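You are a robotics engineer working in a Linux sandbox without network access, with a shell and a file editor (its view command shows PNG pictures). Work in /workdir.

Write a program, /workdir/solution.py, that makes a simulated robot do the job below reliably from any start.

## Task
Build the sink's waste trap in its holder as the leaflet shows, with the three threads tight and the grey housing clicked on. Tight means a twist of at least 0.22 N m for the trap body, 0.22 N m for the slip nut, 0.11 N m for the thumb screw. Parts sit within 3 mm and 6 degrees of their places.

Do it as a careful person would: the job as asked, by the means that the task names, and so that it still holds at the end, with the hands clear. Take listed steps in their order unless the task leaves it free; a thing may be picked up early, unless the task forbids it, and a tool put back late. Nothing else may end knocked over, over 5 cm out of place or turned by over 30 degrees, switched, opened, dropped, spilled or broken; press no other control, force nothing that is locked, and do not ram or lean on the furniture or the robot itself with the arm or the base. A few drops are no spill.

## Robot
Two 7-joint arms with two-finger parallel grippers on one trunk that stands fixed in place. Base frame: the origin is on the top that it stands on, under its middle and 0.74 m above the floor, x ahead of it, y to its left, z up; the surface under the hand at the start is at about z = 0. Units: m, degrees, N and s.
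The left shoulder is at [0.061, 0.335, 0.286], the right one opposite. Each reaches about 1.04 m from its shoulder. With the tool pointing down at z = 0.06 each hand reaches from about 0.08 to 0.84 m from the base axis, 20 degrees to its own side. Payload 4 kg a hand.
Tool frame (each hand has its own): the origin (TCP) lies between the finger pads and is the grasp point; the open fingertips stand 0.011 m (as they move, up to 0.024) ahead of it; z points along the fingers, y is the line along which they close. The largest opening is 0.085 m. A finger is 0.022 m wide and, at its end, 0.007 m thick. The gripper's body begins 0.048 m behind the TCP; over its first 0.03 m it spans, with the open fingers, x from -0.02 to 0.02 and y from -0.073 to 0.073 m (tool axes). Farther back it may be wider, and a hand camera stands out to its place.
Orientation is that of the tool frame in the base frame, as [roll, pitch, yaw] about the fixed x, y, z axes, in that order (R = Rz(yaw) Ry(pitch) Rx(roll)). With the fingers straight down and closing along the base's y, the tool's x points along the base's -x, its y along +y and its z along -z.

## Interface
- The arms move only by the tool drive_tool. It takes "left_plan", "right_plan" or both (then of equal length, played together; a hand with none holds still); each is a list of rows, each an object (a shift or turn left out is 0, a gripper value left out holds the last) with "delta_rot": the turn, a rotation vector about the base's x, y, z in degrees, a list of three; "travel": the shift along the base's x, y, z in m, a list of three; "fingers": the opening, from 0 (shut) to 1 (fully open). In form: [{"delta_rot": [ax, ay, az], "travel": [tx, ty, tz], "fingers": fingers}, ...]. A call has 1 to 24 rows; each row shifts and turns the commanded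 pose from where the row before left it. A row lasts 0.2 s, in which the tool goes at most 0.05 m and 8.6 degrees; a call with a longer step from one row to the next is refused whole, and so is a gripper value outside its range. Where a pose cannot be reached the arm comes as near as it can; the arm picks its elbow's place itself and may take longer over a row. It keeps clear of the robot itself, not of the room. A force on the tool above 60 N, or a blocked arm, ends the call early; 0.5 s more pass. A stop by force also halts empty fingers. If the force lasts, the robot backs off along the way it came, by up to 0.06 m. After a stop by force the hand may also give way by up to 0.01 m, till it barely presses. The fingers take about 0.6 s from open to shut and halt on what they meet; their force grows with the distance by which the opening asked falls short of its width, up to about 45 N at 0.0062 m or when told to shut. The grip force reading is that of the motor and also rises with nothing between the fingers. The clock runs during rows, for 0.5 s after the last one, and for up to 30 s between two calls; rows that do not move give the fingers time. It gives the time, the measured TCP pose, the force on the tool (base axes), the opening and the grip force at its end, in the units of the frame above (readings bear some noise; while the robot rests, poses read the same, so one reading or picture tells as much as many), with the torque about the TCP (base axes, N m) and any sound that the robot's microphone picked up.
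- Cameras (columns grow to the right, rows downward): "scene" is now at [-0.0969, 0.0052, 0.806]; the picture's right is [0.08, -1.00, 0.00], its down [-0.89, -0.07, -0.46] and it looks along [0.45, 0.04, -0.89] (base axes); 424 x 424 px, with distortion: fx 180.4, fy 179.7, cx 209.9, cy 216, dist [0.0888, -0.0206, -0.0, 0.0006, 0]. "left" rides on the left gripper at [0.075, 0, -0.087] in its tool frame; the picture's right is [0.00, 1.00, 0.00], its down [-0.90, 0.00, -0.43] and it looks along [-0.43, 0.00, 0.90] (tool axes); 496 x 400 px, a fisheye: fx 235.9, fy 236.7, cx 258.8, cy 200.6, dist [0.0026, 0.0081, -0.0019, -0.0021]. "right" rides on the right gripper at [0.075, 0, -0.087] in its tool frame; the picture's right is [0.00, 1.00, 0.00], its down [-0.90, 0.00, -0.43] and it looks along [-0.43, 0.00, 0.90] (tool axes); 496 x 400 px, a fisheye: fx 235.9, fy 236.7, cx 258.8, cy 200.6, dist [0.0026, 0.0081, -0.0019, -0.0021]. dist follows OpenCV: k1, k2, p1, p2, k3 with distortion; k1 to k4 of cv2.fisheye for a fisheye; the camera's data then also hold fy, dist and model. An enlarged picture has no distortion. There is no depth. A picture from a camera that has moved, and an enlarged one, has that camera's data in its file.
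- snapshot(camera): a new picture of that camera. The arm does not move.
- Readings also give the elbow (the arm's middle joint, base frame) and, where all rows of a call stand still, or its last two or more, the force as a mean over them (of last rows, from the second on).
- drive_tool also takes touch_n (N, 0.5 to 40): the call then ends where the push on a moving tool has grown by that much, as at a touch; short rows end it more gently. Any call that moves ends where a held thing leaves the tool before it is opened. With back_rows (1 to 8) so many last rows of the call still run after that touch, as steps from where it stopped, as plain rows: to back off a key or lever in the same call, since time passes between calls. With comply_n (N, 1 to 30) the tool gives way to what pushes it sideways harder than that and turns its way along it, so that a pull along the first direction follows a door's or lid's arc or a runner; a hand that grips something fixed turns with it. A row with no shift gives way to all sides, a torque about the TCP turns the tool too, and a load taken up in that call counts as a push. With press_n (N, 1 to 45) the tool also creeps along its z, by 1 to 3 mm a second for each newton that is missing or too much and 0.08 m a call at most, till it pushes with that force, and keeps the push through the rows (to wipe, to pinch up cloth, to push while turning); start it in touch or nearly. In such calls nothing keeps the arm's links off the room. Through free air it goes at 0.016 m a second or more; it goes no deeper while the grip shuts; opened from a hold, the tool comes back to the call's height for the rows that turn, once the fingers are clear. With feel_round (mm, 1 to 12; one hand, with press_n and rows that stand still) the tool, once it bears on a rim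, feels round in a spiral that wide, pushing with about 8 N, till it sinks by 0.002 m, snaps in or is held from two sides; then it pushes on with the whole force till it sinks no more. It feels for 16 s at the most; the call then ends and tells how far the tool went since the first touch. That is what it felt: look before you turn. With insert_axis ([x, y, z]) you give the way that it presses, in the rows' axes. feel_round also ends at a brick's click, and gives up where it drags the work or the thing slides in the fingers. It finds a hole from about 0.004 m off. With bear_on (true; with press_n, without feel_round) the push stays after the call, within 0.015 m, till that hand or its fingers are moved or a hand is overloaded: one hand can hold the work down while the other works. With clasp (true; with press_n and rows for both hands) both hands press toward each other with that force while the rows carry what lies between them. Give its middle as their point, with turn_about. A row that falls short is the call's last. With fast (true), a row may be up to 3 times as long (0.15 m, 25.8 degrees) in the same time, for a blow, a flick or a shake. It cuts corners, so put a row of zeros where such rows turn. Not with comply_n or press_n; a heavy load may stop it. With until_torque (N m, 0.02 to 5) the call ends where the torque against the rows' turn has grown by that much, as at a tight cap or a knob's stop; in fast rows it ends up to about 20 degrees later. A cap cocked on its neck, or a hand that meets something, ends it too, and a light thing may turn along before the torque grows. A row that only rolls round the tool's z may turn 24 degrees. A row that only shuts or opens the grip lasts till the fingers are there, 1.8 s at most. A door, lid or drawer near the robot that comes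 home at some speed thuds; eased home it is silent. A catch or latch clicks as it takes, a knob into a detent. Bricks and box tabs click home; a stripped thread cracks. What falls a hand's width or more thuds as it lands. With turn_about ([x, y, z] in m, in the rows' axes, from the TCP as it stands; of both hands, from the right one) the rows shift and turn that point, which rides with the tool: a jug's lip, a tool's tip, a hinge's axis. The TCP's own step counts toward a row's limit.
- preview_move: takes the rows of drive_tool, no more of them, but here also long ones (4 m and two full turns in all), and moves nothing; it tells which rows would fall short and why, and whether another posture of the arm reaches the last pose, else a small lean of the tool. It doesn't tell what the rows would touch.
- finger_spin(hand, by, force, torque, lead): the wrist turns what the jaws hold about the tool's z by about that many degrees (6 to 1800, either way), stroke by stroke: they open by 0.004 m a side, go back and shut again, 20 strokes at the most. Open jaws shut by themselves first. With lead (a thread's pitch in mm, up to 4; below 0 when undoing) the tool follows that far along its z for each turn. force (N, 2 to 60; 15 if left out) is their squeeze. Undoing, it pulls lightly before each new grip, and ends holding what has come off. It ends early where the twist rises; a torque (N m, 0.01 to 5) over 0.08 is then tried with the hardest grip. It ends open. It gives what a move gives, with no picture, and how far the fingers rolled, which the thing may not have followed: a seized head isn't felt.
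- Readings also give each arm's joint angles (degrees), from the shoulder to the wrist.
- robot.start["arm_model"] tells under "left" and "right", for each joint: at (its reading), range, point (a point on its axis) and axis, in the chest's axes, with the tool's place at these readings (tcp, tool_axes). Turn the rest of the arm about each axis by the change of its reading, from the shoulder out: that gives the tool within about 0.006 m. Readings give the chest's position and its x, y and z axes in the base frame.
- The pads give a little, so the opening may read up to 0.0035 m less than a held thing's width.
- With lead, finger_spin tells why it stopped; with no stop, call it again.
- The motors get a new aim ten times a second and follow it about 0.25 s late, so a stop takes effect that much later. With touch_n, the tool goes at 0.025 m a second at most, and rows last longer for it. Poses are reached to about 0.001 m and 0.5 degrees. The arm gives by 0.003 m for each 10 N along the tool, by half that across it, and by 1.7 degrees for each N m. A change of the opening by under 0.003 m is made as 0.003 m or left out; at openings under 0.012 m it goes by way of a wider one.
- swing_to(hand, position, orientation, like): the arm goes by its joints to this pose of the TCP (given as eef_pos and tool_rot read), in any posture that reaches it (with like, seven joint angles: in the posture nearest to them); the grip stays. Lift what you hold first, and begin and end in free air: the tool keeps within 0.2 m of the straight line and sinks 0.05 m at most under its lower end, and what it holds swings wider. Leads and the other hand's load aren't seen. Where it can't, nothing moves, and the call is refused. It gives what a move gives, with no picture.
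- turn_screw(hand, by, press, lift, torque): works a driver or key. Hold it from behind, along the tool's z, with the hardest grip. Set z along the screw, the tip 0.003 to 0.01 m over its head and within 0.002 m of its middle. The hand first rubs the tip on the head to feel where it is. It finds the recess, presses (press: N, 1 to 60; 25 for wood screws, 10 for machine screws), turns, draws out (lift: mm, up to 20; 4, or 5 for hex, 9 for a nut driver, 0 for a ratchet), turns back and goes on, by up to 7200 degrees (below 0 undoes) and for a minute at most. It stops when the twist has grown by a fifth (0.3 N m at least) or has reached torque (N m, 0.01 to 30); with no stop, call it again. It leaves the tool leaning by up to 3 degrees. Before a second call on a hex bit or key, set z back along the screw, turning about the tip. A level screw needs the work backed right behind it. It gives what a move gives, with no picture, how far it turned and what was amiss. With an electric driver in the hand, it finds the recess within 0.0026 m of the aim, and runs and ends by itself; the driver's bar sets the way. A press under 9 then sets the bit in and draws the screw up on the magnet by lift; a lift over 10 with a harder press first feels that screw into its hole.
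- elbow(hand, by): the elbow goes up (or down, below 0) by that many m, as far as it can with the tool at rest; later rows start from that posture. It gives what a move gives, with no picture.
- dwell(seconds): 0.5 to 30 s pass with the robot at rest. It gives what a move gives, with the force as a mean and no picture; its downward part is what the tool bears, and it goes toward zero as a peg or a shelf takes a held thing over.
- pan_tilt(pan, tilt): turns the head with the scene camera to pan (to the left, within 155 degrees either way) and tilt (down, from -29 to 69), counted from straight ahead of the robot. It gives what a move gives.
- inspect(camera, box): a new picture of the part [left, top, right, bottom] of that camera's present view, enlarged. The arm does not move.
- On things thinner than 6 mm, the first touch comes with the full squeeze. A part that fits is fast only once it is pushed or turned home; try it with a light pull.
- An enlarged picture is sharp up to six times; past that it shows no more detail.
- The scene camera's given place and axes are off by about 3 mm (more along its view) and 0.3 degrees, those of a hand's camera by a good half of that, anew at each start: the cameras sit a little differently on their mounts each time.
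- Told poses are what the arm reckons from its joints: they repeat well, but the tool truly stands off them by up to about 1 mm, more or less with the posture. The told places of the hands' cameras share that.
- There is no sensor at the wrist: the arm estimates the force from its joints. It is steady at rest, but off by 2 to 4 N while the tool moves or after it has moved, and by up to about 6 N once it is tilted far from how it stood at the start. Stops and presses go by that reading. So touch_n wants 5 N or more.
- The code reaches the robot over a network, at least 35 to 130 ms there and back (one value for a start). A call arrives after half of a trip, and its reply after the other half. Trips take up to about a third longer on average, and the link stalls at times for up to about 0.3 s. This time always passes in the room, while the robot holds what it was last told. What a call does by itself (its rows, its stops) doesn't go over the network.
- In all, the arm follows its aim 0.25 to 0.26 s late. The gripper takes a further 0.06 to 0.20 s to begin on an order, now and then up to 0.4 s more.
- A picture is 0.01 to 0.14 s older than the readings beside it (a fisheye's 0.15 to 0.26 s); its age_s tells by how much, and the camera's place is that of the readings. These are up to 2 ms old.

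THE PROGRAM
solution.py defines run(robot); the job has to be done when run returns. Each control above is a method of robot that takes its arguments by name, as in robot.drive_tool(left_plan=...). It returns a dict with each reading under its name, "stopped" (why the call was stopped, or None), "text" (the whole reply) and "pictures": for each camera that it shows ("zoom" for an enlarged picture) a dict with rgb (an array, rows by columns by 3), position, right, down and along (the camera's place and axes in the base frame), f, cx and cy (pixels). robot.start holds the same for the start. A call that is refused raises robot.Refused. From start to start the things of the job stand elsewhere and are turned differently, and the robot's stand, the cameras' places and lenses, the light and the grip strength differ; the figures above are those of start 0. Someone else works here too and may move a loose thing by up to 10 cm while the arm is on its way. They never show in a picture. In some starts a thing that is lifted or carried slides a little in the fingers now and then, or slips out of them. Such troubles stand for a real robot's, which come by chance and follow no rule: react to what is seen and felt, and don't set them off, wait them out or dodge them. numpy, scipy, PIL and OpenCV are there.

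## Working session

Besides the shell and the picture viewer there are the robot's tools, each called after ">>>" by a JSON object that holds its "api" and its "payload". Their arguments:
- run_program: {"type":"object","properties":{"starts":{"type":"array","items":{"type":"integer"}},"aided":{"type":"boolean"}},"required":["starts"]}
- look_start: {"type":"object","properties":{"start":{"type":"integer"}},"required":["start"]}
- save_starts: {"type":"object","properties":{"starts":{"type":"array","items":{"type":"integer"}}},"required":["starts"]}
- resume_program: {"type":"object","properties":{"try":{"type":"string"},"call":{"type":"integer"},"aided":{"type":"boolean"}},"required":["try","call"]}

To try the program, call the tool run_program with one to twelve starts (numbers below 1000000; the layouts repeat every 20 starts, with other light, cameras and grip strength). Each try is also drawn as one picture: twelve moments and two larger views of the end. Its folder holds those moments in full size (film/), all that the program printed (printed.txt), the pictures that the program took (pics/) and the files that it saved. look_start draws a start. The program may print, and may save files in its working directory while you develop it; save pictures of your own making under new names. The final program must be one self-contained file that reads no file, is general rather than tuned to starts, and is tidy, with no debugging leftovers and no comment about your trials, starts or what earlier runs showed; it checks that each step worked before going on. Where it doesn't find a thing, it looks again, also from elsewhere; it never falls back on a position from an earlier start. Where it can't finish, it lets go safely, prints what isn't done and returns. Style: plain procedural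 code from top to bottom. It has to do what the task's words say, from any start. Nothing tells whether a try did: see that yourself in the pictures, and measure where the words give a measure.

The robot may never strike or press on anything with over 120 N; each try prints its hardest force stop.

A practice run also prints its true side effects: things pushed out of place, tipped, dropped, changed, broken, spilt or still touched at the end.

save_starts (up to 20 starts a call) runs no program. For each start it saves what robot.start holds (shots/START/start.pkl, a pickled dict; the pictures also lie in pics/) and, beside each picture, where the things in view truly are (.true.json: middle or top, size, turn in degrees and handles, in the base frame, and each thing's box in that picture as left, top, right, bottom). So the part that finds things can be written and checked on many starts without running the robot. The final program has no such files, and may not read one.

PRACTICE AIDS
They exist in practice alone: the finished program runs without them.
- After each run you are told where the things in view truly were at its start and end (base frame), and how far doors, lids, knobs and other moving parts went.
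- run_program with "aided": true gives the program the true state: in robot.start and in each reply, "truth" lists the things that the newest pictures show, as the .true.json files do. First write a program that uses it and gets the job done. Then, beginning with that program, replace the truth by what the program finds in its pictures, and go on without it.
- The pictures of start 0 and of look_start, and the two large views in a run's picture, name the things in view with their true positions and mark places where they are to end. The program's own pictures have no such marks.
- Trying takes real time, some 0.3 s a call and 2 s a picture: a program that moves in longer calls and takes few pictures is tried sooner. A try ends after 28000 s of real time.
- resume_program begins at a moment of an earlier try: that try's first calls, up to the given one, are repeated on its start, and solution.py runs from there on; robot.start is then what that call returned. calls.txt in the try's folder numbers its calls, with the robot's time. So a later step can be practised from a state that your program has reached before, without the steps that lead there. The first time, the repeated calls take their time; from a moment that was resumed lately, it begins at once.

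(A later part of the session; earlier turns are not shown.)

>>> {"api": "run_program", "payload": {"starts": [517,518,519,520,521,522,523,524,525,526]}}

```text
start 517: the program ran to its end; ended at 1441 s after 556 calls; force stops 0; side effects: none; picture: runs/087_start517/film.png
truly, at the start (base frame, m): trap cup middle [0.232, -0.178, 0.031], turned 161.0 degrees; cup seal middle [0.278, -0.015, 0.011], turned -90.0 degrees; dip tube middle [0.454, -0.158, 0.03], turned 89.0 degrees; inlet pipe middle [0.469, -0.101, 0.048], turned 180.0 degrees; pipe washer middle [0.363, -0.015, 0.012], turned -90.0 degrees; waste gasket middle [0.448, -0.015, 0.011], turned -90.0 degrees; waste strainer middle [0.142, 0.013, 0.006], turned -177.0 degrees; trap body middle [0.454, -0.333, 0.025], turned 32.0 degrees; slip nut middle [0.407, 0.066, 0.012], turned 98.0 degrees; waste housing middle [0.457, 0.212, 0.023], turned -11.0 degrees; thumb screw middle [0.364, 0.165, 0.01], turned -166.0 degrees; trap leaflet middle [0.622, -0.09, 0.133], turned -90.0 degrees; screw block middle [0.288, 0.165, 0.011], turned -90.0 degrees; seal rest middle [0.363, -0.015, 0.005], turned -90.0 degrees; soap grate middle [0.378, -0.455, 0.007], turned -86.0 degrees; short flask middle [0.438, -0.535, 0.04], turned -90.0 degrees
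truly, at the end (base frame, m): trap cup middle [0.348, -0.15, 0.043], turned -152.0 degrees; cup seal middle [0.348, -0.15, 0.059], turned -91.0 degrees; dip tube middle [0.348, -0.15, 0.067], turned 85.0 degrees; inlet pipe middle [0.348, -0.15, 0.145], turned 179.0 degrees; pipe washer middle [0.348, -0.15, 0.146], turned -92.0 degrees; waste gasket middle [0.348, -0.15, 0.219], turned -84.0 degrees; waste strainer middle [0.348, -0.15, 0.218], turned -179.0 degrees; trap body middle [0.347, -0.167, 0.102], turned -91.0 degrees; slip nut middle [0.348, -0.15, 0.141], turned 73.0 degrees; waste housing middle [0.348, -0.15, 0.198], turned -11.0 degrees; thumb screw middle [0.348, -0.15, 0.22], turned -159.0 degrees; bamboo tray middle [0.308, 0.65, 0.018], turned -90.0 degrees; stone stand middle [0.323, -0.732, 0.011], turned -90.0 degrees; black collar middle [0.258, -0.535, 0.013], turned -90.0 degrees; neck seal middle [0.343, -0.545, 0.005], turned -90.0 degrees; black pump head middle [0.265, -0.46, 0.009], turned -90.0 degrees
The trap is built, tight and clicked on.

start 518: the program ran to its end; ended at 1729 s after 641 calls; force stops 0; side effects: none; picture: runs/087_start518/film.png
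truly, at the start (base frame, m): trap cup middle [0.181, -0.114, 0.031], turned 37.0 degrees; cup seal middle [0.18, 0.264, 0.011], turned -94.0 degrees; dip tube middle [0.269, -0.122, 0.03], turned -92.0 degrees; inlet pipe middle [0.213, 0.36, 0.048], turned -105.0 degrees; pipe washer middle [0.265, 0.258, 0.012], turned -94.0 degrees; waste gasket middle [0.35, 0.253, 0.011], turned -94.0 degrees; waste strainer middle [0.272, 0.43, 0.006], turned -166.0 degrees; trap body middle [0.147, 0.02, 0.025], turned -24.0 degrees; slip nut middle [0.019, 0.106, 0.012], turned 170.0 degrees; waste housing middle [0.027, 0.465, 0.023], turned 170.0 degrees; thumb screw middle [0.24, 0.188, 0.01], turned -97.0 degrees; trap leaflet middle [0.514, 0.083, 0.133], turned -90.0 degrees; soap grate middle [0.278, -0.205, 0.007], turned -86.0 degrees; seal rest middle [0.265, 0.258, 0.005], turned -94.0 degrees; short flask middle [0.338, -0.285, 0.04], turned -90.0 degrees; black pump head middle [0.165, -0.21, 0.009], turned -90.0 degrees
truly, at the end (base frame, m): trap cup middle [0.248, 0.1, 0.043], turned 88.0 degrees; inlet pipe middle [0.248, 0.1, 0.145], turned -102.0 degrees; waste gasket middle [0.248, 0.099, 0.219], turned -94.0 degrees; waste strainer middle [0.249, 0.1, 0.218], turned 16.0 degrees; trap body middle [0.247, 0.083, 0.102], turned -93.0 degrees; slip nut middle [0.248, 0.1, 0.141], turned 146.0 degrees; waste housing middle [0.248, 0.1, 0.198], turned 171.0 degrees; thumb screw middle [0.248, 0.1, 0.22], turned -108.0 degrees; long pump tube middle [0.308, -0.814, 0.07], turned -90.0 degrees; short pump tube middle [0.308, -0.866, 0.085], turned -90.0 degrees; tall flask middle [0.338, -0.685, 0.055], turned -90.0 degrees; pump block middle [0.308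, -0.84, 0.047], turned -90.0 degrees; bristle head middle [0.343, -0.585, 0.023], turned -90.0 degrees; bamboo tray middle [0.208, 0.9, 0.018], turned -90.0 degrees; stone stand middle [0.223, -0.482, 0.011], turned -90.0 degrees; screw block middle [0.188, 0.415, 0.011], turned -90.0 degrees
Setback: the arm was stopped: stopped (left hand): the held thing left the tool; the commanded pose is now the measured one.
The trap is built, tight and clicked on.

start 519: the program ran to its end; ended at 1985 s after 782 calls; force stops 0; side effects: none; picture: runs/087_start519/film.png
truly, at the start (base frame, m): trap cup middle [0.26, -0.251, 0.031], turned 107.0 degrees; cup seal middle [0.214, 0.002, 0.011], turned -94.0 degrees; dip tube middle [0.251, -0.12, 0.03], turned -18.0 degrees; inlet pipe middle [0.434, -0.128, 0.048], turned 99.0 degrees; pipe washer middle [0.299, -0.004, 0.012], turned -94.0 degrees; waste gasket middle [0.384, -0.01, 0.011], turned -94.0 degrees; waste strainer middle [0.484, 0.219, 0.006], turned -21.0 degrees; trap body middle [0.34, -0.369, 0.025], turned -170.0 degrees; slip nut middle [0.158, 0.098, 0.012], turned -170.0 degrees; waste housing middle [0.305, 0.094, 0.023], turned 167.0 degrees; thumb screw middle [0.453, 0.086, 0.01], turned -7.0 degrees; trap leaflet middle [0.622, -0.09, 0.133], turned -90.0 degrees; screw block middle [0.288, 0.165, 0.011], turned -90.0 degrees; seal rest middle [0.299, -0.004, 0.005], turned -94.0 degrees; soap grate middle [0.378, -0.455, 0.007], turned -86.0 degrees; short flask middle [0.438, -0.535, 0.04], turned -90.0 degrees
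truly, at the end (base frame, m): trap cup middle [0.347, -0.15, 0.043], turned 150.0 degrees; cup seal middle [0.348, -0.15, 0.059], turned -86.0 degrees; inlet pipe middle [0.347, -0.15, 0.145], turned 105.0 degrees; pipe washer middle [0.347, -0.15, 0.146], turned -95.0 degrees; waste gasket middle [0.346, -0.15, 0.219], turned -96.0 degrees; waste strainer middle [0.346, -0.15, 0.218], turned -13.0 degrees; trap body middle [0.348, -0.167, 0.102], turned -89.0 degrees; slip nut middle [0.347, -0.15, 0.141], turned 169.0 degrees; waste housing middle [0.347, -0.15, 0.198], turned 167.0 degrees; thumb screw middle [0.347, -0.15, 0.22], turned 132.0 degrees; bamboo tray middle [0.308, 0.65, 0.018], turned -90.0 degrees; stone stand middle [0.323, -0.732, 0.011], turned -90.0 degrees; black collar middle [0.258, -0.535, 0.013], turned -90.0 degrees; neck seal middle [0.343, -0.545, 0.005], turned -90.0 degrees; black pump head middle [0.265, -0.46, 0.009], turned -90.0 degrees; soap block middle [0.443, -0.635, 0.014], turned -6.0 degrees
Setback: the arm was stopped: stopped (right hand): the held thing left the tool; the commanded pose is now the measured one.
Setback: the pipe could not be lifted.
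The trap is built, tight and clicked on.

start 520: the program ran to its end; ended at 1531 s after 572 calls; force stops 0; side effects: none; picture: runs/087_start520/film.png
truly, at the start (base frame, m): trap cup middle [0.138, -0.062, 0.031], turned -163.0 degrees; cup seal middle [0.265, 0.089, 0.011], turned -92.0 degrees; dip tube middle [0.24, -0.087, 0.03], turned 105.0 degrees; inlet pipe middle [0.341, 0.14, 0.048], turned -9.0 degrees; pipe washer middle [0.35, 0.086, 0.012], turned -92.0 degrees; waste gasket middle [0.435, 0.083, 0.011], turned -92.0 degrees; waste strainer middle [0.439, -0.132, 0.006], turned 93.0 degrees; trap body middle [0.347, -0.256, 0.025], turned -86.0 degrees; slip nut middle [0.173, 0.11, 0.012], turned 148.0 degrees; waste housing middle [0.451, 0.243, 0.023], turned -177.0 degrees; thumb screw middle [0.226, 0.011, 0.01], turned -39.0 degrees; trap leaflet middle [0.614, 0.012, 0.133], turned -88.0 degrees; soap grate middle [0.378, -0.355, 0.007], turned -86.0 degrees; short flask middle [0.438, -0.435, 0.04], turned -90.0 degrees; black pump head middle [0.265, -0.36, 0.009], turned -90.0 degrees; screw block middle [0.288, 0.265, 0.011], turned -90.0 degrees
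truly, at the end (base frame, m): trap cup middle [0.348, -0.05, 0.043], turned -152.0 degrees; cup seal middle [0.347, -0.05, 0.059], turned -97.0 degrees; dip tube middle [0.347, -0.05, 0.067], turned 101.0 degrees; inlet pipe middle [0.348, -0.05, 0.145], turned -7.0 degrees; pipe washer middle [0.348, -0.051, 0.146], turned -96.0 degrees; waste gasket middle [0.347, -0.05, 0.219], turned -91.0 degrees; waste strainer middle [0.347, -0.05, 0.218], turned 92.0 degrees; trap body middle [0.347, -0.067, 0.102], turned -93.0 degrees; slip nut middle [0.348, -0.05, 0.141], turned 127.0 degrees; waste housing middle [0.348, -0.051, 0.198], turned -178.0 degrees; thumb screw middle [0.348, -0.051, 0.22], turned -67.0 degrees; bamboo tray middle [0.308, 0.75, 0.018], turned -90.0 degrees; stone stand middle [0.323, -0.632, 0.011], turned -90.0 degrees; black collar middle [0.258, -0.435, 0.013], turned -90.0 degrees; tall flask middle [0.438, -0.835, 0.055], turned -90.0 degrees; bristle head middle [0.443, -0.735, 0.023], turned -90.0 degrees
The trap is built, tight and clicked on.

start 521: the program ran to its end; ended at 1504 s after 569 calls; force stops 0; side effects: none; picture: runs/087_start521/film.png
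truly, at the start (base frame, m): trap cup middle [0.44, 0.189, 0.031], turned -163.0 degrees; cup seal middle [0.302, 0.316, 0.011], turned -83.0 degrees; dip tube middle [0.235, 0.0, 0.03], turned 36.0 degrees; inlet pipe middle [0.26, 0.226, 0.048], turned -1.0 degrees; pipe washer middle [0.387, 0.325, 0.012], turned -83.0 degrees; waste gasket middle [0.471, 0.335, 0.011], turned -83.0 degrees; waste strainer middle [0.154, 0.18, 0.006], turned -53.0 degrees; trap body middle [0.419, 0.047, 0.025], turned 127.0 degrees; slip nut middle [0.248, 0.593, 0.012], turned -29.0 degrees; waste housing middle [0.165, 0.34, 0.023], turned -47.0 degrees; thumb screw middle [0.316, 0.043, 0.01], turned 48.0 degrees; soap grate middle [0.378, -0.155, 0.007], turned -86.0 degrees; screw block middle [0.288, 0.465, 0.011], turned -90.0 degrees; black pump head middle [0.264, -0.16, 0.009], turned -90.0 degrees; trap leaflet middle [0.62, 0.176, 0.133], turned -91.0 degrees; short flask middle [0.438, -0.235, 0.04], turned -90.0 degrees
truly, at the end (base frame, m): trap cup middle [0.348, 0.15, 0.043], turned -151.0 degrees; inlet pipe middle [0.348, 0.149, 0.145], turned -2.0 degrees; waste gasket middle [0.348, 0.15, 0.219], turned -89.0 degrees; waste strainer middle [0.348, 0.149, 0.218], turned -54.0 degrees; trap body middle [0.349, 0.133, 0.102], turned -88.0 degrees; slip nut middle [0.348, 0.15, 0.141], turned -49.0 degrees; waste housing middle [0.348, 0.149, 0.198], turned -48.0 degrees; thumb screw middle [0.348, 0.149, 0.22], turned -93.0 degrees; long pump tube middle [0.408, -0.764, 0.07], turned -90.0 degrees; short pump tube middle [0.408, -0.816, 0.085], turned -90.0 degrees; pump block middle [0.408, -0.79, 0.047], turned -90.0 degrees; tall flask middle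 [0.438, -0.635, 0.055], turned -90.0 degrees; screw block middle [0.288, 0.466, 0.011], turned -90.0 degrees; bamboo tray middle [0.308, 0.95, 0.018], turned -90.0 degrees; stone stand middle [0.323, -0.432, 0.011], turned -90.0 degrees; bristle head middle [0.443, -0.535, 0.023], turned -90.0 degrees
Setback: the screw is not where it was seen.
The trap is built, tight and clicked on.

start 522: the program ran to its end; ended at 1723 s after 663 calls; force stops 0; side effects: none; picture: runs/087_start522/film.png
truly, at the start (base frame, m): trap cup middle [0.188, -0.227, 0.031], turned -132.0 degrees; cup seal middle [0.19, 0.081, 0.011], turned -87.0 degrees; dip tube middle [0.232, -0.087, 0.03], turned 144.0 degrees; inlet pipe middle [0.294, 0.009, 0.048], turned 30.0 degrees; pipe washer middle [0.275, 0.085, 0.012], turned -87.0 degrees; waste gasket middle [0.36, 0.089, 0.011], turned -87.0 degrees; waste strainer middle [0.447, 0.244, 0.006], turned 4.0 degrees; trap body middle [0.34, -0.188, 0.025], turned 154.0 degrees; slip nut middle [0.454, -0.047, 0.012], turned 138.0 degrees; waste housing middle [0.106, 0.205, 0.023], turned -27.0 degrees; thumb screw middle [0.348, 0.325, 0.01], turned 74.0 degrees; trap leaflet middle [0.622, 0.01, 0.133], turned -90.0 degrees; screw block middle [0.288, 0.265, 0.011], turned -90.0 degrees; seal rest middle [0.275, 0.085, 0.005], turned -87.0 degrees; soap grate middle [0.378, -0.355, 0.007], turned -86.0 degrees; black pump head middle [0.264, -0.36, 0.009], turned -90.0 degrees
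truly, at the end (base frame, m): trap cup middle [0.349, -0.05, 0.043], turned -90.0 degrees; cup seal middle [0.348, -0.05, 0.059], turned -172.0 degrees; dip tube middle [0.348, -0.05, 0.067], turned 140.0 degrees; inlet pipe middle [0.349, -0.05, 0.145], turned 29.0 degrees; pipe washer middle [0.349, -0.05, 0.146], turned -85.0 degrees; waste gasket middle [0.349, -0.05, 0.219], turned -85.0 degrees; waste strainer middle [0.349, -0.05, 0.218], turned 6.0 degrees; trap body middle [0.348, -0.067, 0.102], turned -91.0 degrees; slip nut middle [0.349, -0.05, 0.141], turned 107.0 degrees; waste housing middle [0.349, -0.05, 0.198], turned -28.0 degrees; thumb screw middle [0.349, -0.05, 0.22], turned -152.0 degrees; bamboo tray middle [0.308, 0.75, 0.018], turned -90.0 degrees; stone stand middle [0.323, -0.632, 0.011], turned -90.0 degrees; black collar middle [0.258, -0.435, 0.013], turned -90.0 degrees; tall flask middle [0.438, -0.835, 0.055], turned -90.0 degrees; bristle head middle [0.443, -0.735, 0.023], turned -90.0 degrees
Setback: the arm was stopped: stopped (right hand): the held thing left the tool; the commanded pose is now the measured one.
Setback: the arm was stopped: stopped (right hand): the held thing left the tool; the commanded pose is now the measured one.
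The trap is built, tight and clicked on.

start 523: the program ran to its end; ended at 1463 s after 531 calls; force stops 0; side effects: none; picture: runs/087_start523/film.png
truly, at the start (base frame, m): trap cup middle [0.237, -0.078, 0.031], turned 62.0 degrees; cup seal middle [0.225, 0.107, 0.011], turned -90.0 degrees; dip tube middle [0.222, -0.235, 0.03], turned -8.0 degrees; inlet pipe middle [0.119, 0.221, 0.048], turned -156.0 degrees; pipe washer middle [0.31, 0.107, 0.012], turned -90.0 degrees; waste gasket middle [0.395, 0.108, 0.011], turned -90.0 degrees; waste strainer middle [0.195, 0.321, 0.006], turned -61.0 degrees; trap body middle [0.349, -0.217, 0.025], turned -106.0 degrees; slip nut middle [0.597, 0.273, 0.012], turned -34.0 degrees; waste housing middle [0.404, 0.262, 0.023], turned -142.0 degrees; thumb screw middle [0.386, 0.023, 0.01], turned -122.0 degrees; trap leaflet middle [0.595, 0.004, 0.133], turned -90.0 degrees; screw block middle [0.288, 0.265, 0.011], turned -90.0 degrees; seal rest middle [0.31, 0.107, 0.005], turned -90.0 degrees; soap grate middle [0.378, -0.355, 0.007], turned -86.0 degrees; black pump head middle [0.265, -0.36, 0.009], turned -90.0 degrees
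truly, at the end (base frame, m): trap cup middle [0.348, -0.05, 0.043], turned 29.0 degrees; cup seal middle [0.349, -0.05, 0.059], turned -96.0 degrees; dip tube middle [0.349, -0.05, 0.067], turned -13.0 degrees; inlet pipe middle [0.349, -0.05, 0.145], turned -156.0 degrees; pipe washer middle [0.348, -0.05, 0.146], turned -102.0 degrees; waste gasket middle [0.348, -0.05, 0.219], turned -90.0 degrees; waste strainer middle [0.349, -0.051, 0.218], turned -61.0 degrees; trap body middle [0.348, -0.067, 0.102], turned -91.0 degrees; slip nut middle [0.348, -0.05, 0.141], turned -55.0 degrees; waste housing middle [0.349, -0.05, 0.198], turned -141.0 degrees; thumb screw middle [0.349, -0.05, 0.22], turned -142.0 degrees; bamboo tray middle [0.308, 0.75, 0.018], turned -90.0 degrees; stone stand middle [0.323, -0.632, 0.011], turned -90.0 degrees; black collar middle [0.258, -0.435, 0.013], turned -90.0 degrees; tall flask middle [0.438, -0.835, 0.055], turned -90.0 degrees; bristle head middle [0.443, -0.735, 0.023], turned -90.0 degrees
The trap is built, tight and clicked on.

start 524: the program ran to its end; ended at 2308 s after 802 calls; force stops 0; side effects: none; picture: runs/087_start524/film.png
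truly, at the start (base frame, m): trap cup middle [0.075, -0.167, 0.031], turned 141.0 degrees; cup seal middle [0.24, 0.031, 0.011], turned -89.0 degrees; dip tube middle [0.22, -0.198, 0.03], turned 54.0 degrees; inlet pipe middle [0.254, 0.102, 0.048], turned 1.0 degrees; pipe washer middle [0.325, 0.033, 0.012], turned -89.0 degrees; waste gasket middle [0.41, 0.034, 0.011], turned -89.0 degrees; waste strainer middle [0.007, 0.117, 0.006], turned -80.0 degrees; trap body middle [0.39, -0.095, 0.026], turned 158.0 degrees; slip nut middle [0.156, -0.035, 0.012], turned -4.0 degrees; waste housing middle [0.398, 0.258, 0.023], turned -28.0 degrees; thumb screw middle [0.37, 0.156, 0.01], turned 129.0 degrees; trap leaflet middle [0.573, -0.015, 0.133], turned -89.0 degrees; seal rest middle [0.325, 0.033, 0.005], turned -89.0 degrees; soap grate middle [0.328, -0.405, 0.007], turned -86.0 degrees; short flask middle [0.388, -0.485, 0.04], turned -90.0 degrees; screw block middle [0.238, 0.215, 0.011], turned -90.0 degrees
truly, at the end (base frame, m): trap cup middle [0.298, -0.1, 0.043], turned 150.0 degrees; cup seal middle [0.299, -0.1, 0.059], turned -87.0 degrees; inlet pipe middle [0.299, -0.101, 0.145], turned 10.0 degrees; waste gasket middle [0.298, -0.101, 0.219], turned -84.0 degrees; waste strainer middle [0.299, -0.1, 0.218], turned -82.0 degrees; trap body middle [0.299, -0.117, 0.102], turned -87.0 degrees; slip nut middle [0.298, -0.1, 0.141], turned -25.0 degrees; waste housing middle [0.299, -0.101, 0.198], turned -27.0 degrees; thumb screw middle [0.299, -0.101, 0.22], turned -169.0 degrees; bamboo tray middle [0.258, 0.7, 0.018], turned -90.0 degrees; stone stand middle [0.273, -0.682, 0.011], turned -90.0 degrees; black collar middle [0.208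, -0.485, 0.013], turned -90.0 degrees; bristle head middle [0.393, -0.785, 0.023], turned -90.0 degrees; neck seal middle [0.293, -0.495, 0.005], turned -90.0 degrees; soap block middle [0.393, -0.585, 0.014], turned -6.0 degrees; tall flask middle [0.388, -0.885, 0.055], turned -90.0 degrees
Setback: the arm was stopped: stopped (right hand): the held thing left the tool; the commanded pose is now the measured one.
Setback: no hand can get at the body.
Setback: no hand can get at the body.
Setback: the fingers did not get hold of the screw.
The trap is built, tight and clicked on.

start 525: the program ran to its end; ended at 1615 s after 622 calls; force stops 0; side effects: none; picture: runs/087_start525/film.png
truly, at the start (base frame, m): trap cup middle [0.19, -0.104, 0.031], turned -75.0 degrees; cup seal middle [0.181, 0.244, 0.011], turned -93.0 degrees; dip tube middle [0.045, 0.107, 0.03], turned -121.0 degrees; inlet pipe middle [0.051, 0.453, 0.048], turned 153.0 degrees; pipe washer middle [0.266, 0.239, 0.012], turned -93.0 degrees; waste gasket middle [0.351, 0.235, 0.011], turned -93.0 degrees; waste strainer middle [0.124, 0.037, 0.006], turned -92.0 degrees; trap body middle [0.333, -0.029, 0.025], turned 112.0 degrees; slip nut middle [0.132, 0.133, 0.012], turned 114.0 degrees; waste housing middle [0.209, 0.319, 0.023], turned 89.0 degrees; thumb screw middle [0.091, 0.248, 0.01], turned 132.0 degrees; trap leaflet middle [0.511, 0.108, 0.133], turned -88.0 degrees; screw block middle [0.188, 0.415, 0.011], turned -90.0 degrees; seal rest middle [0.266, 0.239, 0.005], turned -93.0 degrees; soap grate middle [0.278, -0.205, 0.007], turned -86.0 degrees; short flask middle [0.338, -0.285, 0.04], turned -90.0 degrees
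truly, at the end (base frame, m): trap cup middle [0.248, 0.1, 0.043], turned -32.0 degrees; cup seal middle [0.248, 0.101, 0.059], turned -99.0 degrees; inlet pipe middle [0.248, 0.101, 0.145], turned 149.0 degrees; pipe washer middle [0.248, 0.101, 0.146], turned -108.0 degrees; waste gasket middle [0.248, 0.1, 0.219], turned -93.0 degrees; waste strainer middle [0.248, 0.1, 0.218], turned -93.0 degrees; trap body middle [0.247, 0.084, 0.102], turned -94.0 degrees; slip nut middle [0.248, 0.1, 0.141], turned 91.0 degrees; waste housing middle [0.248, 0.101, 0.198], turned 89.0 degrees; thumb screw middle [0.248, 0.101, 0.22], turned -114.0 degrees; long pump tube middle [0.308, -0.814, 0.07], turned -90.0 degrees; short pump tube middle [0.308, -0.866, 0.085], turned -90.0 degrees; tall flask middle [0.338, -0.685, 0.055], turned -90.0 degrees; pump block middle [0.308, -0.84, 0.047], turned -90.0 degrees; bristle head middle [0.343, -0.585, 0.023], turned -90.0 degrees; bamboo tray middle [0.208, 0.9, 0.018], turned -90.0 degrees
Setback: the cup is not where it was seen.
The trap is built, tight and clicked on.

start 526: the program ran to its end; ended at 1552 s after 592 calls; force stops 0; side effects: none; picture: runs/087_start526/film.png
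truly, at the start (base frame, m): trap cup middle [0.384, -0.265, 0.031], turned 75.0 degrees; cup seal middle [0.246, 0.157, 0.011], turned -106.0 degrees; dip tube middle [0.453, 0.024, 0.03], turned -72.0 degrees; inlet pipe middle [0.168, 0.057, 0.048], turned 155.0 degrees; pipe washer middle [0.328, 0.134, 0.012], turned -106.0 degrees; waste gasket middle [0.41, 0.111, 0.011], turned -106.0 degrees; waste strainer middle [0.083, 0.122, 0.006], turned 8.0 degrees; trap body middle [0.285, -0.033, 0.028], turned 35.0 degrees; slip nut middle [0.184, -0.156, 0.012], turned 72.0 degrees; waste housing middle [0.397, 0.275, 0.023], turned 12.0 degrees; thumb screw middle [0.264, 0.331, 0.01], turned -156.0 degrees; trap leaflet middle [0.613, 0.054, 0.133], turned -89.0 degrees; soap grate middle [0.378, -0.355, 0.007], turned -86.0 degrees; black pump head middle [0.265, -0.36, 0.009], turned -90.0 degrees; screw block middle [0.288, 0.265, 0.011], turned -90.0 degrees; short flask middle [0.438, -0.435, 0.04], turned -90.0 degrees
truly, at the end (base frame, m): trap cup middle [0.348, -0.05, 0.043], turned 89.0 degrees; cup seal middle [0.348, -0.05, 0.059], turned -107.0 degrees; dip tube middle [0.349, -0.05, 0.067], turned -77.0 degrees; inlet pipe middle [0.348, -0.051, 0.145], turned 156.0 degrees; pipe washer middle [0.348, -0.05, 0.146], turned -115.0 degrees; waste gasket middle [0.349, -0.051, 0.219], turned -103.0 degrees; waste strainer middle [0.348, -0.051, 0.218], turned 9.0 degrees; trap body middle [0.348, -0.067, 0.102], turned -92.0 degrees; slip nut middle [0.348, -0.05, 0.141], turned 54.0 degrees; waste housing middle [0.348, -0.051, 0.198], turned 14.0 degrees; thumb screw middle [0.348, -0.051, 0.22], turned -120.0 degrees; bamboo tray middle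 [0.308, 0.75, 0.018], turned -90.0 degrees; stone stand middle [0.323, -0.632, 0.011], turned -90.0 degrees; black collar middle [0.258, -0.435, 0.013], turned -90.0 degrees; tall flask middle [0.438, -0.835, 0.055], turned -90.0 degrees; bristle head middle [0.443, -0.735, 0.023], turned -90.0 degrees
The trap is built, tight and clicked on.
```

```bash
cd /workdir; ls runs/087_start517 runs/087_start517/film; cat runs/087_start524/printed.txt; head -c 1500 runs/087_start517/calls.txt; echo; grep -n "finger_spin" runs/087_start517/calls.txt | cut -c1-260 | head -30
```

```text
runs/087_start517:
calls.txt
film
film.png
pics
printed.txt
solution.py

runs/087_start517/film:
00_0s.png
01_62s.png
02_101s.png
03_166s.png
04_230s.png
05_288s.png
06_402s.png
07_568s.png
08_793s.png
09_1109s.png
10_1257s.png
11_1441s.png
Setback: the arm was stopped: stopped (right hand): the held thing left the tool; the commanded pose is now the measured one.
Setback: no hand can get at the body.
Setback: no hand can get at the body.
Setback: the fingers did not get hold of the screw.
The trap is built, tight and clicked on.
1 1.4 s drive_tool
2 5.7 s swing_to
3 9.9 s swing_to
4 18.0 s swing_to
5 19.2 s pan_tilt
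6 19.2 s snapshot
7 19.3 s inspect
8 19.4 s inspect
9 19.4 s inspect
10 19.5 s inspect
11 19.5 s inspect
12 19.6 s inspect
13 19.7 s inspect
14 19.7 s inspect
15 49.4 s swing_to
16 53.2 s swing_to
17 56.9 s swing_to
18 58.0 s swing_to
19 59.2 s drive_tool
20 59.2 s inspect
21 60.9 s swing_to
22 62.1 s drive_tool
23 62.1 s inspect
24 75.2 s swing_to
25 76.3 s drive_tool
26 76.4 s inspect
27 78.1 s swing_to
28 79.2 s drive_tool
29 79.4 s inspect
30 86.5 s swing_to
31 87.6 s drive_tool
32 87.7 s inspect
33 89.4 s swing_to
34 90.5 s drive_tool
35 90.6 s inspect
36 93.6 s swing_to
37 97.3 s swing_to
38 101.0 s swing_to
39 104.1 s swing_to
40 107.2 s swing_to
41 108.3 s drive_tool
42 108.4 s inspect
43 110.4 s swing_to
44 111.5 s drive_tool
45 111.6 s inspect
46 118.7 s swing_to
47 119.8 s drive_tool
48 119.9 s inspect
49 121.9 s swing_to
50 123.1 s drive_tool
51 123.1 s inspect
52 136.2 s swing_to
53 137.4 s drive_tool
54 137.4 s inspect
55 139.4 s swing_to
56 140.6 s drive_tool
57 140.7 s inspect
58 142.9 s drive_tool
59 146.1 s swing_to
60 149.2 s swing_to
61 153.3 s swing_to
62 157.2 s swing_to
63 159.6 s swing_to
64 160.7 s drive_tool
65 160.8 s inspect
66 164.6 s drive_tool
67 165.8 s drive_tool
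68 166.9 s drive_tool
69 167.7 s drive_tool
70 169.6 s drive_tool
71 171.1 s swing_to
72 172.3 s drive_tool
73 172.3 s inspect
74 174.9 s drive_tool
75 176.0 s drive_tool
76 177.2 s drive_tool
77 
214:214 482.0 s finger_spin
220:220 539.0 s finger_spin
222:222 553.6 s finger_spin
335:335 793.3 s finger_spin
341:341 850.0 s finger_spin
344:344 864.7 s finger_spin
531:531 1256.5 s finger_spin
537:537 1320.0 s finger_spin
543:543 1384.2 s finger_spin
545:545 1410.1 s finger_spin
547:547 1422.6 s finger_spin
```

View /workdir/runs/087_start524/film.png

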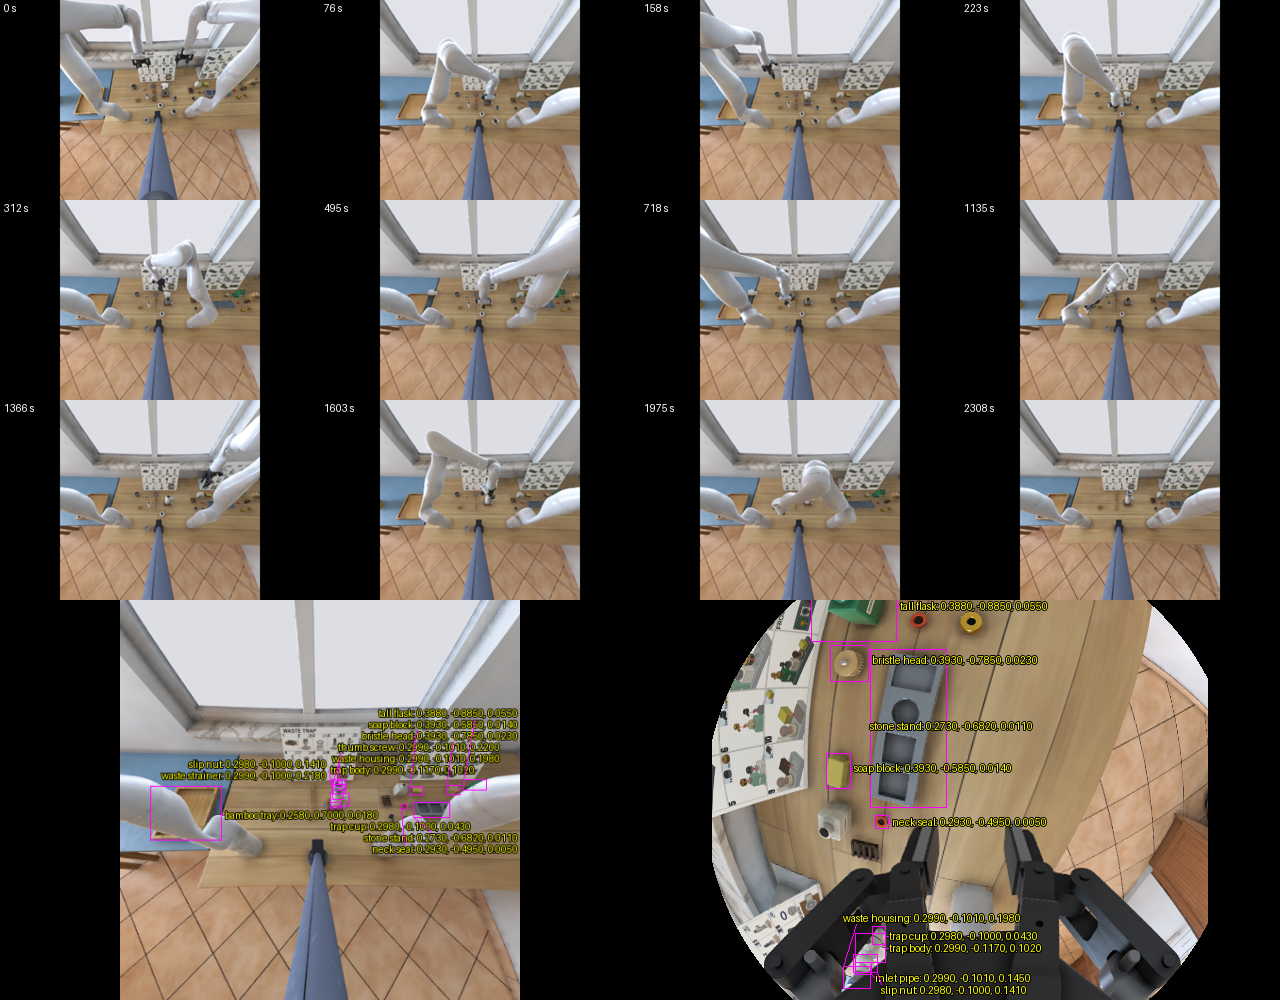

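```bash
cd /workdir; cmp solution.py runs/087_start517/solution.py && echo same; python3 -m pyflakes solution.py 2>&1 | head; python3 - <<'E'
import ast,re
src=open('solution.py').read()
t=ast.parse(src)
names=[n.name for n in t.body if isinstance(n,(ast.FunctionDef,ast.ClassDef))]
for n in t.body:
    if isinstance(n,ast.Assign):
        for x in n.targets:
            for y in ast.walk(x):
                if isinstance(y,ast.Name): names.append(y.id)
for n in names:
    if len(re.findall(r'\b'+n+r'\b',src))<2: print('unused',n)
print(len(names))
E
grep -n -i "trial\|start [0-9]\|earlier run\|debug\|TODO\|XXX\|run [0-9]" solution.py; grep -n "print(" solution.py; sed -n 1,420p solution.py
```

```text
same
python3.13: No module named pyflakes
unused run
287
2162:            print(f'While backing off: {trouble}.')
2542:            print(f'Setback: {trouble}.')
2595:    print('Not done: ' + ', '.join(left) + '.' if left else 'The trap is built, tight and clicked on.')
"""Builds the waste trap in its holder, in the order of the leaflet.

Every part is a solid of revolution whose edges are fitted to the pictures: first in the
head camera, then from straight above in a hand camera, and again while it is held.
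Lengths are in m and angles in degrees; the parts' profiles are in mm.
"""
import re
import warnings
from contextlib import suppress

import cv2
import numpy as np
from scipy import ndimage
from scipy.spatial.transform import Rotation

HANDS = ('left', 'right')
SIDE = {'left': 1, 'right': -1}
X, Y, Z = np.eye(3)
MM = 0.001

job = {}
warnings.filterwarnings('ignore', message='Gimbal lock')


class Setback(Exception):
    """A move or a step did not come off."""


# ---------------------------------------------------------------- poses

def first(option):
    return option[0]


def turn(axis, degrees=1.0):
    return Rotation.from_rotvec(np.asarray(axis, float) * degrees, degrees=True).as_matrix()


def unit(v):
    return v / (np.linalg.norm(v, axis=-1, keepdims=True) + 1e-12)


def norm(v):
    return float(np.linalg.norm(v))


def wrap(angle, period=360.0):
    return (angle + period / 2) % period - period / 2


def heading(v):
    return float(np.degrees(np.arctan2(v[1], v[0])))


def angle_between(a, b):
    return float(np.degrees(np.arccos(np.clip(unit(a) @ unit(b), -1, 1))))


def frame(position=(0, 0, 0), axes=np.eye(3)):
    pose = np.eye(4)
    pose[:3, :3], pose[:3, 3] = axes, position
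    return pose


def apply(pose, points):
    return np.asarray(points) @ pose[:3, :3].T + pose[:3, 3]


def shifted(pose, shift):
    return frame(pose[:3, 3] + shift, pose[:3, :3])


def inverse(pose):
    return frame(-pose[:3, :3].T @ pose[:3, 3], pose[:3, :3].T)


def aligning(a, b):
    """The smallest turn that takes direction a to direction b."""
    return turn(unit(np.cross(a, b)), angle_between(a, b))


def downward(yaw, pitch=0.0):
    """Tool axes with the fingers down, leaning by pitch to the camera's side."""
    return turn(Z, yaw) @ turn(Y, -pitch) @ np.diag([-1.0, 1.0, -1.0])


# ---------------------------------------------------------------- the robot's body

UPPER_ARM, FOREARM, WRIST = 0.4208, 0.3143, 0.3096
JOINT_LIMITS = np.array([168, 120, 168, 143, 168, 112, 166])
CAMERA_MOUNT = np.array([0.075, 0.0, -0.087])


def shoulder(hand):
    return np.array([0.06, 0.33 * SIDE[hand], 0.2857])


def joint_signs(hand):
    s = SIDE[hand]
    return np.array([-s, 1, s, 1, s, 1, s])


def about_z(degrees):
    c, s = np.cos(np.radians(degrees)), np.sin(np.radians(degrees))
    return np.array([[c, -s, 0], [s, c, 0], [0, 0, 1]])


def about_y(degrees):
    c, s = np.cos(np.radians(degrees)), np.sin(np.radians(degrees))
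    return np.array([[c, 0, s], [0, 1, 0], [-s, 0, c]])


def forward(hand, joints):
    """Elbow, wrist and tool pose at these joint angles."""
    a = joints * joint_signs(hand)
    upper = about_z(a[0]) @ about_y(a[1]) @ about_z(a[2])
    lower = upper @ about_y(a[3])
    axes = lower @ about_z(a[4]) @ about_y(a[5]) @ about_z(a[6] + 180)
    elbow = shoulder(hand) + UPPER_ARM * upper[:, 2]
    wrist = elbow + FOREARM * lower[:, 2]
    return elbow, wrist, frame(wrist + WRIST * axes[:, 2], axes)


def ball_joint(axes):
    """Both sets of z-y-z angles that give these axes."""
    sweep = heading(axes[:, 2])
    bend = angle_between(axes[:, 2], Z)
    roll = heading((about_y(-bend) @ about_z(-sweep) @ axes)[:, 0])
    return np.array([sweep, bend, roll]), wrap(np.array([sweep + 180, -bend, roll + 180]))


def solve_arm(hand, pose, swivel=0.0, near=None):
    """Joint angles for a tool pose, the elbow swivelled from straight up; None if out of reach."""
    reach = pose[:3, 3] - WRIST * pose[:3, 2] - shoulder(hand)
    cosine = (reach @ reach - UPPER_ARM ** 2 - FOREARM ** 2) / (2 * UPPER_ARM * FOREARM)
    if not -1 < cosine < 0.96:
        return None
    bend = np.degrees(np.arccos(cosine))
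    lead = heading([UPPER_ARM + FOREARM * cosine, FOREARM * np.sqrt(1 - cosine ** 2)])
    upper = about_z(heading(reach)) @ about_y(angle_between(reach, Z) - lead)
    if swivel:
        upper = turn(unit(reach), swivel) @ upper
    rest = (upper @ about_y(bend)).T @ pose[:3, :3] @ about_z(180)
    near = np.zeros(7) if near is None else near
    options = [np.r_[a, bend, ball_joint(rest)[0]] * joint_signs(hand) for a in ball_joint(upper)]
    options = [q for q in options if (np.abs(q) < JOINT_LIMITS).all()]
    weights = np.array([0.5, 1, 2, 1, 2, 1, 0.5])
    return min(options, key=lambda q: weights @ np.abs(q - near), default=None)


def tip_reach(width):
    """How far the fingertips stand ahead of the TCP at this opening."""
    return 0.011 + 0.93 * (np.sqrt(0.05715 ** 2 - (width / 2 - 0.005) ** 2) - 0.043)


def gripper_balls(width):
    """The gripper with its cameras as balls (x, y, z, radius) in the tool's frame."""
    tip, half = tip_reach(width), width / 2
    balls = [(0, 0, -z, 0.039) for z in (0.125, 0.15, 0.175)]
    balls += [(0, y, -z, 0.021) for y in (-0.02, 0, 0.02) for z in (0.071, 0.09)]
    balls += [(0.082, 0, -0.099, 0.019), (0.055, 0, -0.112, 0.010)]
    balls += [(-0.040, y, -z, 0.016) for y in (-0.007, 0.007) for z in (0.094, 0.11)]
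    balls += [(0.062, y, -0.15, 0.021) for y in (-0.028, 0, 0.028)]
    for s in (-1, 1):
        for x in (-0.0075, 0, 0.0075):
            balls += [(x, s * (half + 0.004), tip - 0.004, 0.004)]
        for x in (-0.0045, 0.0045):
            balls += [(x, s * (half + 0.007), tip - z, 0.007) for z in (0.013, 0.023, 0.033)]
        knuckle = np.array([0, s * (half + 0.021), tip - 0.052, 0.013])
        hinge = np.array([0, s * 0.058, -0.068 - 0.2 * width, 0.013])
        balls += [knuckle + (hinge - knuckle) * k for k in (0, 0.33, 0.67, 1)]
        balls += [(0, s * (half + 0.006), tip - 0.048, 0.010)]
    return np.array(balls, float)


def placed(pose, balls):
    return np.c_[apply(pose, balls[:, :3]), balls[:, 3]]


def rod(a, b, radius):
    count = int(norm(np.subtract(b, a)) / (0.7 * radius)) + 2
    return np.c_[np.linspace(a, b, count), np.full(count, radius)]


def arm_balls(hand, joints):
    elbow, wrist, tool = forward(hand, joints)
    start = shoulder(hand) + 0.3 * (elbow - shoulder(hand))
    return np.vstack([rod(start, elbow, 0.062), rod(elbow, wrist, 0.055),
                      rod(wrist, apply(tool, [0, 0, -0.2]), 0.045)])


def fixed_posts():
    """The arms' bases and the head's pole as upright cylinders (x, y, radius, bottom, top)."""
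    posts = [(0.06, y, 0.048, 0, 0.34) for y in (0.33, -0.33)]
    posts += [(0, 0, 0.052, 0, 0.046), (0, 0, 0.04, 0, 0.15)]
    posts += [(0.061, y, 0.015, 0.089, 0.108) for y in (-0.016, 0, 0.016)]
    posts += [(x, 0, 0.031, 0.089, 0.108) for x in (0.04, -0.05, -0.09)]
    posts += [(0.025 - 0.2 * z, 0, 0.036, z - 0.05, z + 0.05) for z in np.arange(0.16, 0.7, 0.1)]
    return np.array(posts + [(-0.11, 0, 0.07, 0.7, 0.92)])


def gap_to_posts(balls, posts):
    low, high = balls[:, :3].min(0) - 0.1, balls[:, :3].max(0) + 0.1
    reach = posts[:, 2:3]
    near = ((posts[:, :2] + reach > low[:2]) & (posts[:, :2] - reach < high[:2])).all(1)
    posts = posts[near & (posts[:, 4] > low[2])]
    if not len(posts):
        return 0.04
    side = np.hypot(balls[:, :1] - posts[:, 0], balls[:, 1:2] - posts[:, 1]) - posts[:, 2]
    over = np.maximum(balls[:, 2:3] - posts[:, 4], posts[:, 3] - balls[:, 2:3])
    apart = np.hypot(np.maximum(side, 0), np.maximum(over, 0)) + np.minimum(np.maximum(side, over), 0)
    return float((apart - balls[:, 3:4]).min())


def gap_to_balls(a, b):
    return float((np.linalg.norm(a[:, None, :3] - b[:, :3], axis=2) - a[:, 3:4] - b[:, 3]).min())


def other(hand):
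    return HANDS[hand == 'left']


def body_balls(hand):
    """One arm with its gripper as it stands."""
    return np.vstack([arm_balls(hand, joints_of(hand)),
                      placed(tool_of(hand), gripper_balls(width_of(hand)))])


def arm_gap(hand, joints, tool_balls, posts, idle):
    """The room that a posture leaves to the things, the table, the idle arm and its own upper arm."""
    arm = arm_balls(hand, joints)
    elbow, _, tool = forward(hand, joints)
    ends = placed(tool, tool_balls)
    own = SIDE[hand] * posts[:, 1] == 0.33
    bulky = np.vstack([arm, ends[tool_balls[:, 2] < -0.06]])
    return min(gap_to_posts(ends, posts), gap_to_posts(arm, posts[~own]) - 0.005,
               gap_to_posts(arm[len(arm) // 2:], posts[own]) - 0.005,
               gap_to_balls(bulky, idle) - 0.02, (bulky[:, 2] - bulky[:, 3]).min(),
               gap_to_balls(ends, rod(shoulder(hand), elbow, 0.06)) - 0.005)


# ---------------------------------------------------------------- readings and moves

def act(name, **arguments):
    try:
        reply = getattr(job['robot'], name)(**arguments)
    except job['robot'].Refused as reason:
        raise Setback(f'{name} was refused: {reason}')
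    job['now'] = {**job['now'], **reply}
    return reply


def tool_of(hand):
    now = job['now']
    axes = Rotation.from_euler('xyz', now[hand + '_tool_rot'], degrees=True).as_matrix()
    return frame(now[hand + '_eef_pos'], axes)


def joints_of(hand):
    return np.array(job['now'][hand + '_joint angles'], float)


def width_of(hand):
    return job['now'][hand + '_gripper_width']


def force_on(hand):
    return np.array(job['now'][hand + '_wrist_force'])


def drive(hand, rows, **options):
    return act('drive_tool', **{hand + '_plan': rows}, **options)


def move(hand, pose, step=0.03, rest=0, **options):
    """Goes to a pose in a straight line; gives the reason if it was stopped."""
    now = tool_of(hand)
    shift = pose[:3, 3] - now[:3, 3]
    twist = Rotation.from_matrix(pose[:3, :3] @ now[:3, :3].T).as_rotvec(degrees=True)
    count = int(max(norm(shift) / step, norm(twist) / 7)) + 1
    rows = [{'travel': (shift / count).tolist(), 'delta_rot': (twist / count).tolist()}] * count
    rows += [{'travel': [0, 0, 0]}] * rest
    for k in range(0, len(rows), 24):
        stopped = drive(hand, rows[k:k + 24], **options)['stopped']
        if stopped:
            return stopped
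    return None


def settle(hand, pose, within=0.35 * MM, step=0.02):
    """Goes to a pose in free air and corrects until the reading agrees."""
    free = force_on(hand)
    for _ in range(5):
        now = tool_of(hand)
        error = pose[:3, 3] - now[:3, 3]
        if norm(error * [1, 1, 0.5]) < within and norm(pose[:3, :3] - now[:3, :3]) < 0.01:
            return
        aim = shifted(pose, -0.3 * error) if norm(error) < 1.5 * MM else pose
        stopped = move(hand, aim, step, rest=3)
        if stopped:
            raise Setback(f'the hand was stopped: {stopped}')
        if norm(force_on(hand) - free) > 7 and norm(force_on(hand)) > norm(free):
            break
    if norm(pose[:3, 3] - tool_of(hand)[:3, 3]) > 3 * MM:
        raise Setback('the hand did not get to its place')


def set_fingers(hand, width):
    drive(hand, [{'fingers': float(np.clip(width / 0.085, 0, 1))}])


def swing(hand, joints, pose=None):
    """Goes to a posture by the joints; gives whether the robot took the order."""
    pose = forward(hand, joints)[2] if pose is None else pose
    angles = Rotation.from_matrix(pose[:3, :3]).as_euler('xyz', degrees=True)
    try:
        reply = act('swing_to', hand=hand, position=pose[:3, 3].tolist(),
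                    orientation=angles.tolist(), like=joints.tolist())
    except Setback:
        return False
    if reply['stopped']:
        raise Setback(f"the arm was stopped: {reply['stopped']}")
    return True

# ---------------------------------------------------------------- pictures

def view_of(picture, camera):
    """A picture with its camera's pose, corrected by what is known of the mount."""
    told = frame(picture['position'], np.array([picture[k] for k in ('right', 'down', 'along')], float).T)
    told[:3, :3] = Rotation.from_matrix(told[:3, :3]).as_matrix()
    return {'told': told, 'pose': told @ job['mount'][camera], 'camera': camera,
            'f': np.array([picture['f'], picture.get('fy', picture['f'])], float),
            'middle': np.array([picture['cx'], picture['cy']], float),
            'model': picture.get('model'), 'dist': picture.get('dist'),
            'rgb': np.asarray(picture['rgb'], np.float32), 'boxes': ()}


def project(view, points):
    local = (points - view['pose'][:3, 3]) @ view['pose'][:3, :3]
    flat, depth, k = local[..., :2], local[..., 2:], view['dist']
    if view['model'] == 'fisheye':
        spread = np.linalg.norm(flat, axis=-1, keepdims=True) + 1e-12
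        a = np.arctan2(spread, depth)
        flat = flat / spread * a * (1 + k[0] * a ** 2 + k[1] * a ** 4 + k[2] * a ** 6 + k[3] * a ** 8)
    else:
        flat = flat / np.maximum(depth, 1e-3)
        if k is not None:
            r2 = np.minimum((flat ** 2).sum(-1, keepdims=True), 3.0)
            flat = flat * (1 + k[0] * r2 + k[1] * r2 ** 2)
    return view['middle'] + view['f'] * flat


def in_picture(view, pixels, margin=2):
    height, width = view['rgb'].shape[:2]
    return ((pixels >= margin) & (pixels < (width - 1 - margin, height - 1 - margin))).all(-1)


def sample(image, pixels):
    flat = pixels.reshape(-1, 2).astype(np.float32)
    padded = np.resize(flat, (len(flat) // 1000 + 1, 1000, 2))
    values = cv2.remap(image, padded, None, cv2.INTER_LINEAR, borderMode=cv2.BORDER_REPLICATE)
    return values.reshape(-1, *image.shape[2:])[:len(flat)].reshape(*pixels.shape[:-1], *image.shape[2:])


def pixels_per_mm(view, point):
    return view['f'][0] * MM / max(0.02, (point - view['pose'][:3, 3]) @ view['pose'][:3, 2])


def snapshot(camera):
    return view_of(act('snapshot', camera=camera)['pictures'][camera], camera)


def enlarge(camera, points, wide=None):
    """An enlarged picture that holds these points."""
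    if wide is None:
        wide = job['lens'][camera]
        wide = dict(wide, pose=tool_of(camera) @ wide['on_tool'] @ job['mount'][camera])
    pixels = project(wide, np.asarray(points))
    size = np.array(wide['rgb'].shape[1::-1])
    half = min(max(np.ptp(pixels, axis=0).max() / 2, size[0] / 12), size.min() / 2 - 1)
    middle = np.clip((pixels.min(0) + pixels.max(0)) / 2, half, size - 1 - half)
    box = [int(round(v)) for v in (*(middle - half), *(middle + half))]
    return view_of(act('inspect', camera=camera, box=box)['pictures']['zoom'], camera)


def around(point, radius):
    return np.asarray(point) + radius * np.vstack([np.eye(3), -np.eye(3)])


# ---------------------------------------------------------------- edges of the parts

def solid(profile, faint=(), pose=np.eye(4)):
    """A solid of revolution from its (radius, height) corners, counter-clockwise, in mm."""
    corners = np.array(profile, float)
    cells = np.zeros((int(corners[:, 1].max() * 5) + 4, int(corners[:, 0].max() * 5) + 4), np.uint8)
    cv2.fillPoly(cells, [np.round(corners * 5).astype(np.int32)], 1, offset=(0, 1))
    cells = cv2.erode(cells, cv2.getStructuringElement(cv2.MORPH_CROSS, (5, 5)))
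    rims = [c * MM for i, c in enumerate(corners) if i not in faint and c[0] > 0]
    return {'corners': corners * MM, 'cells': cells.astype(bool), 'rims': rims, 'pose': pose}


def within_solid(body, points):
    column = (np.hypot(points[..., 0], points[..., 1]) * 5000 + 0.5).astype(int)
    row = (points[..., 2] * 5000 + 1.5).astype(int)
    rows, columns = body['cells'].shape
    return body['cells'][np.clip(row, 0, rows - 1), np.minimum(column, columns - 1)]


def ring_points(radius, height, count):
    a = np.arange(count) * 2 * np.pi / count
    return (np.c_[radius * np.cos(a), radius * np.sin(a), np.full(count, height)],
            np.c_[-np.sin(a), np.cos(a), np.zeros(count)])


def line_points(a, b, spacing):
    count = int(norm(b - a) / spacing) + 1
    share = (np.arange(count)[:, None] + 0.5) / count
    return a + share * (b - a), np.tile(unit(b - a), (count, 1))
```

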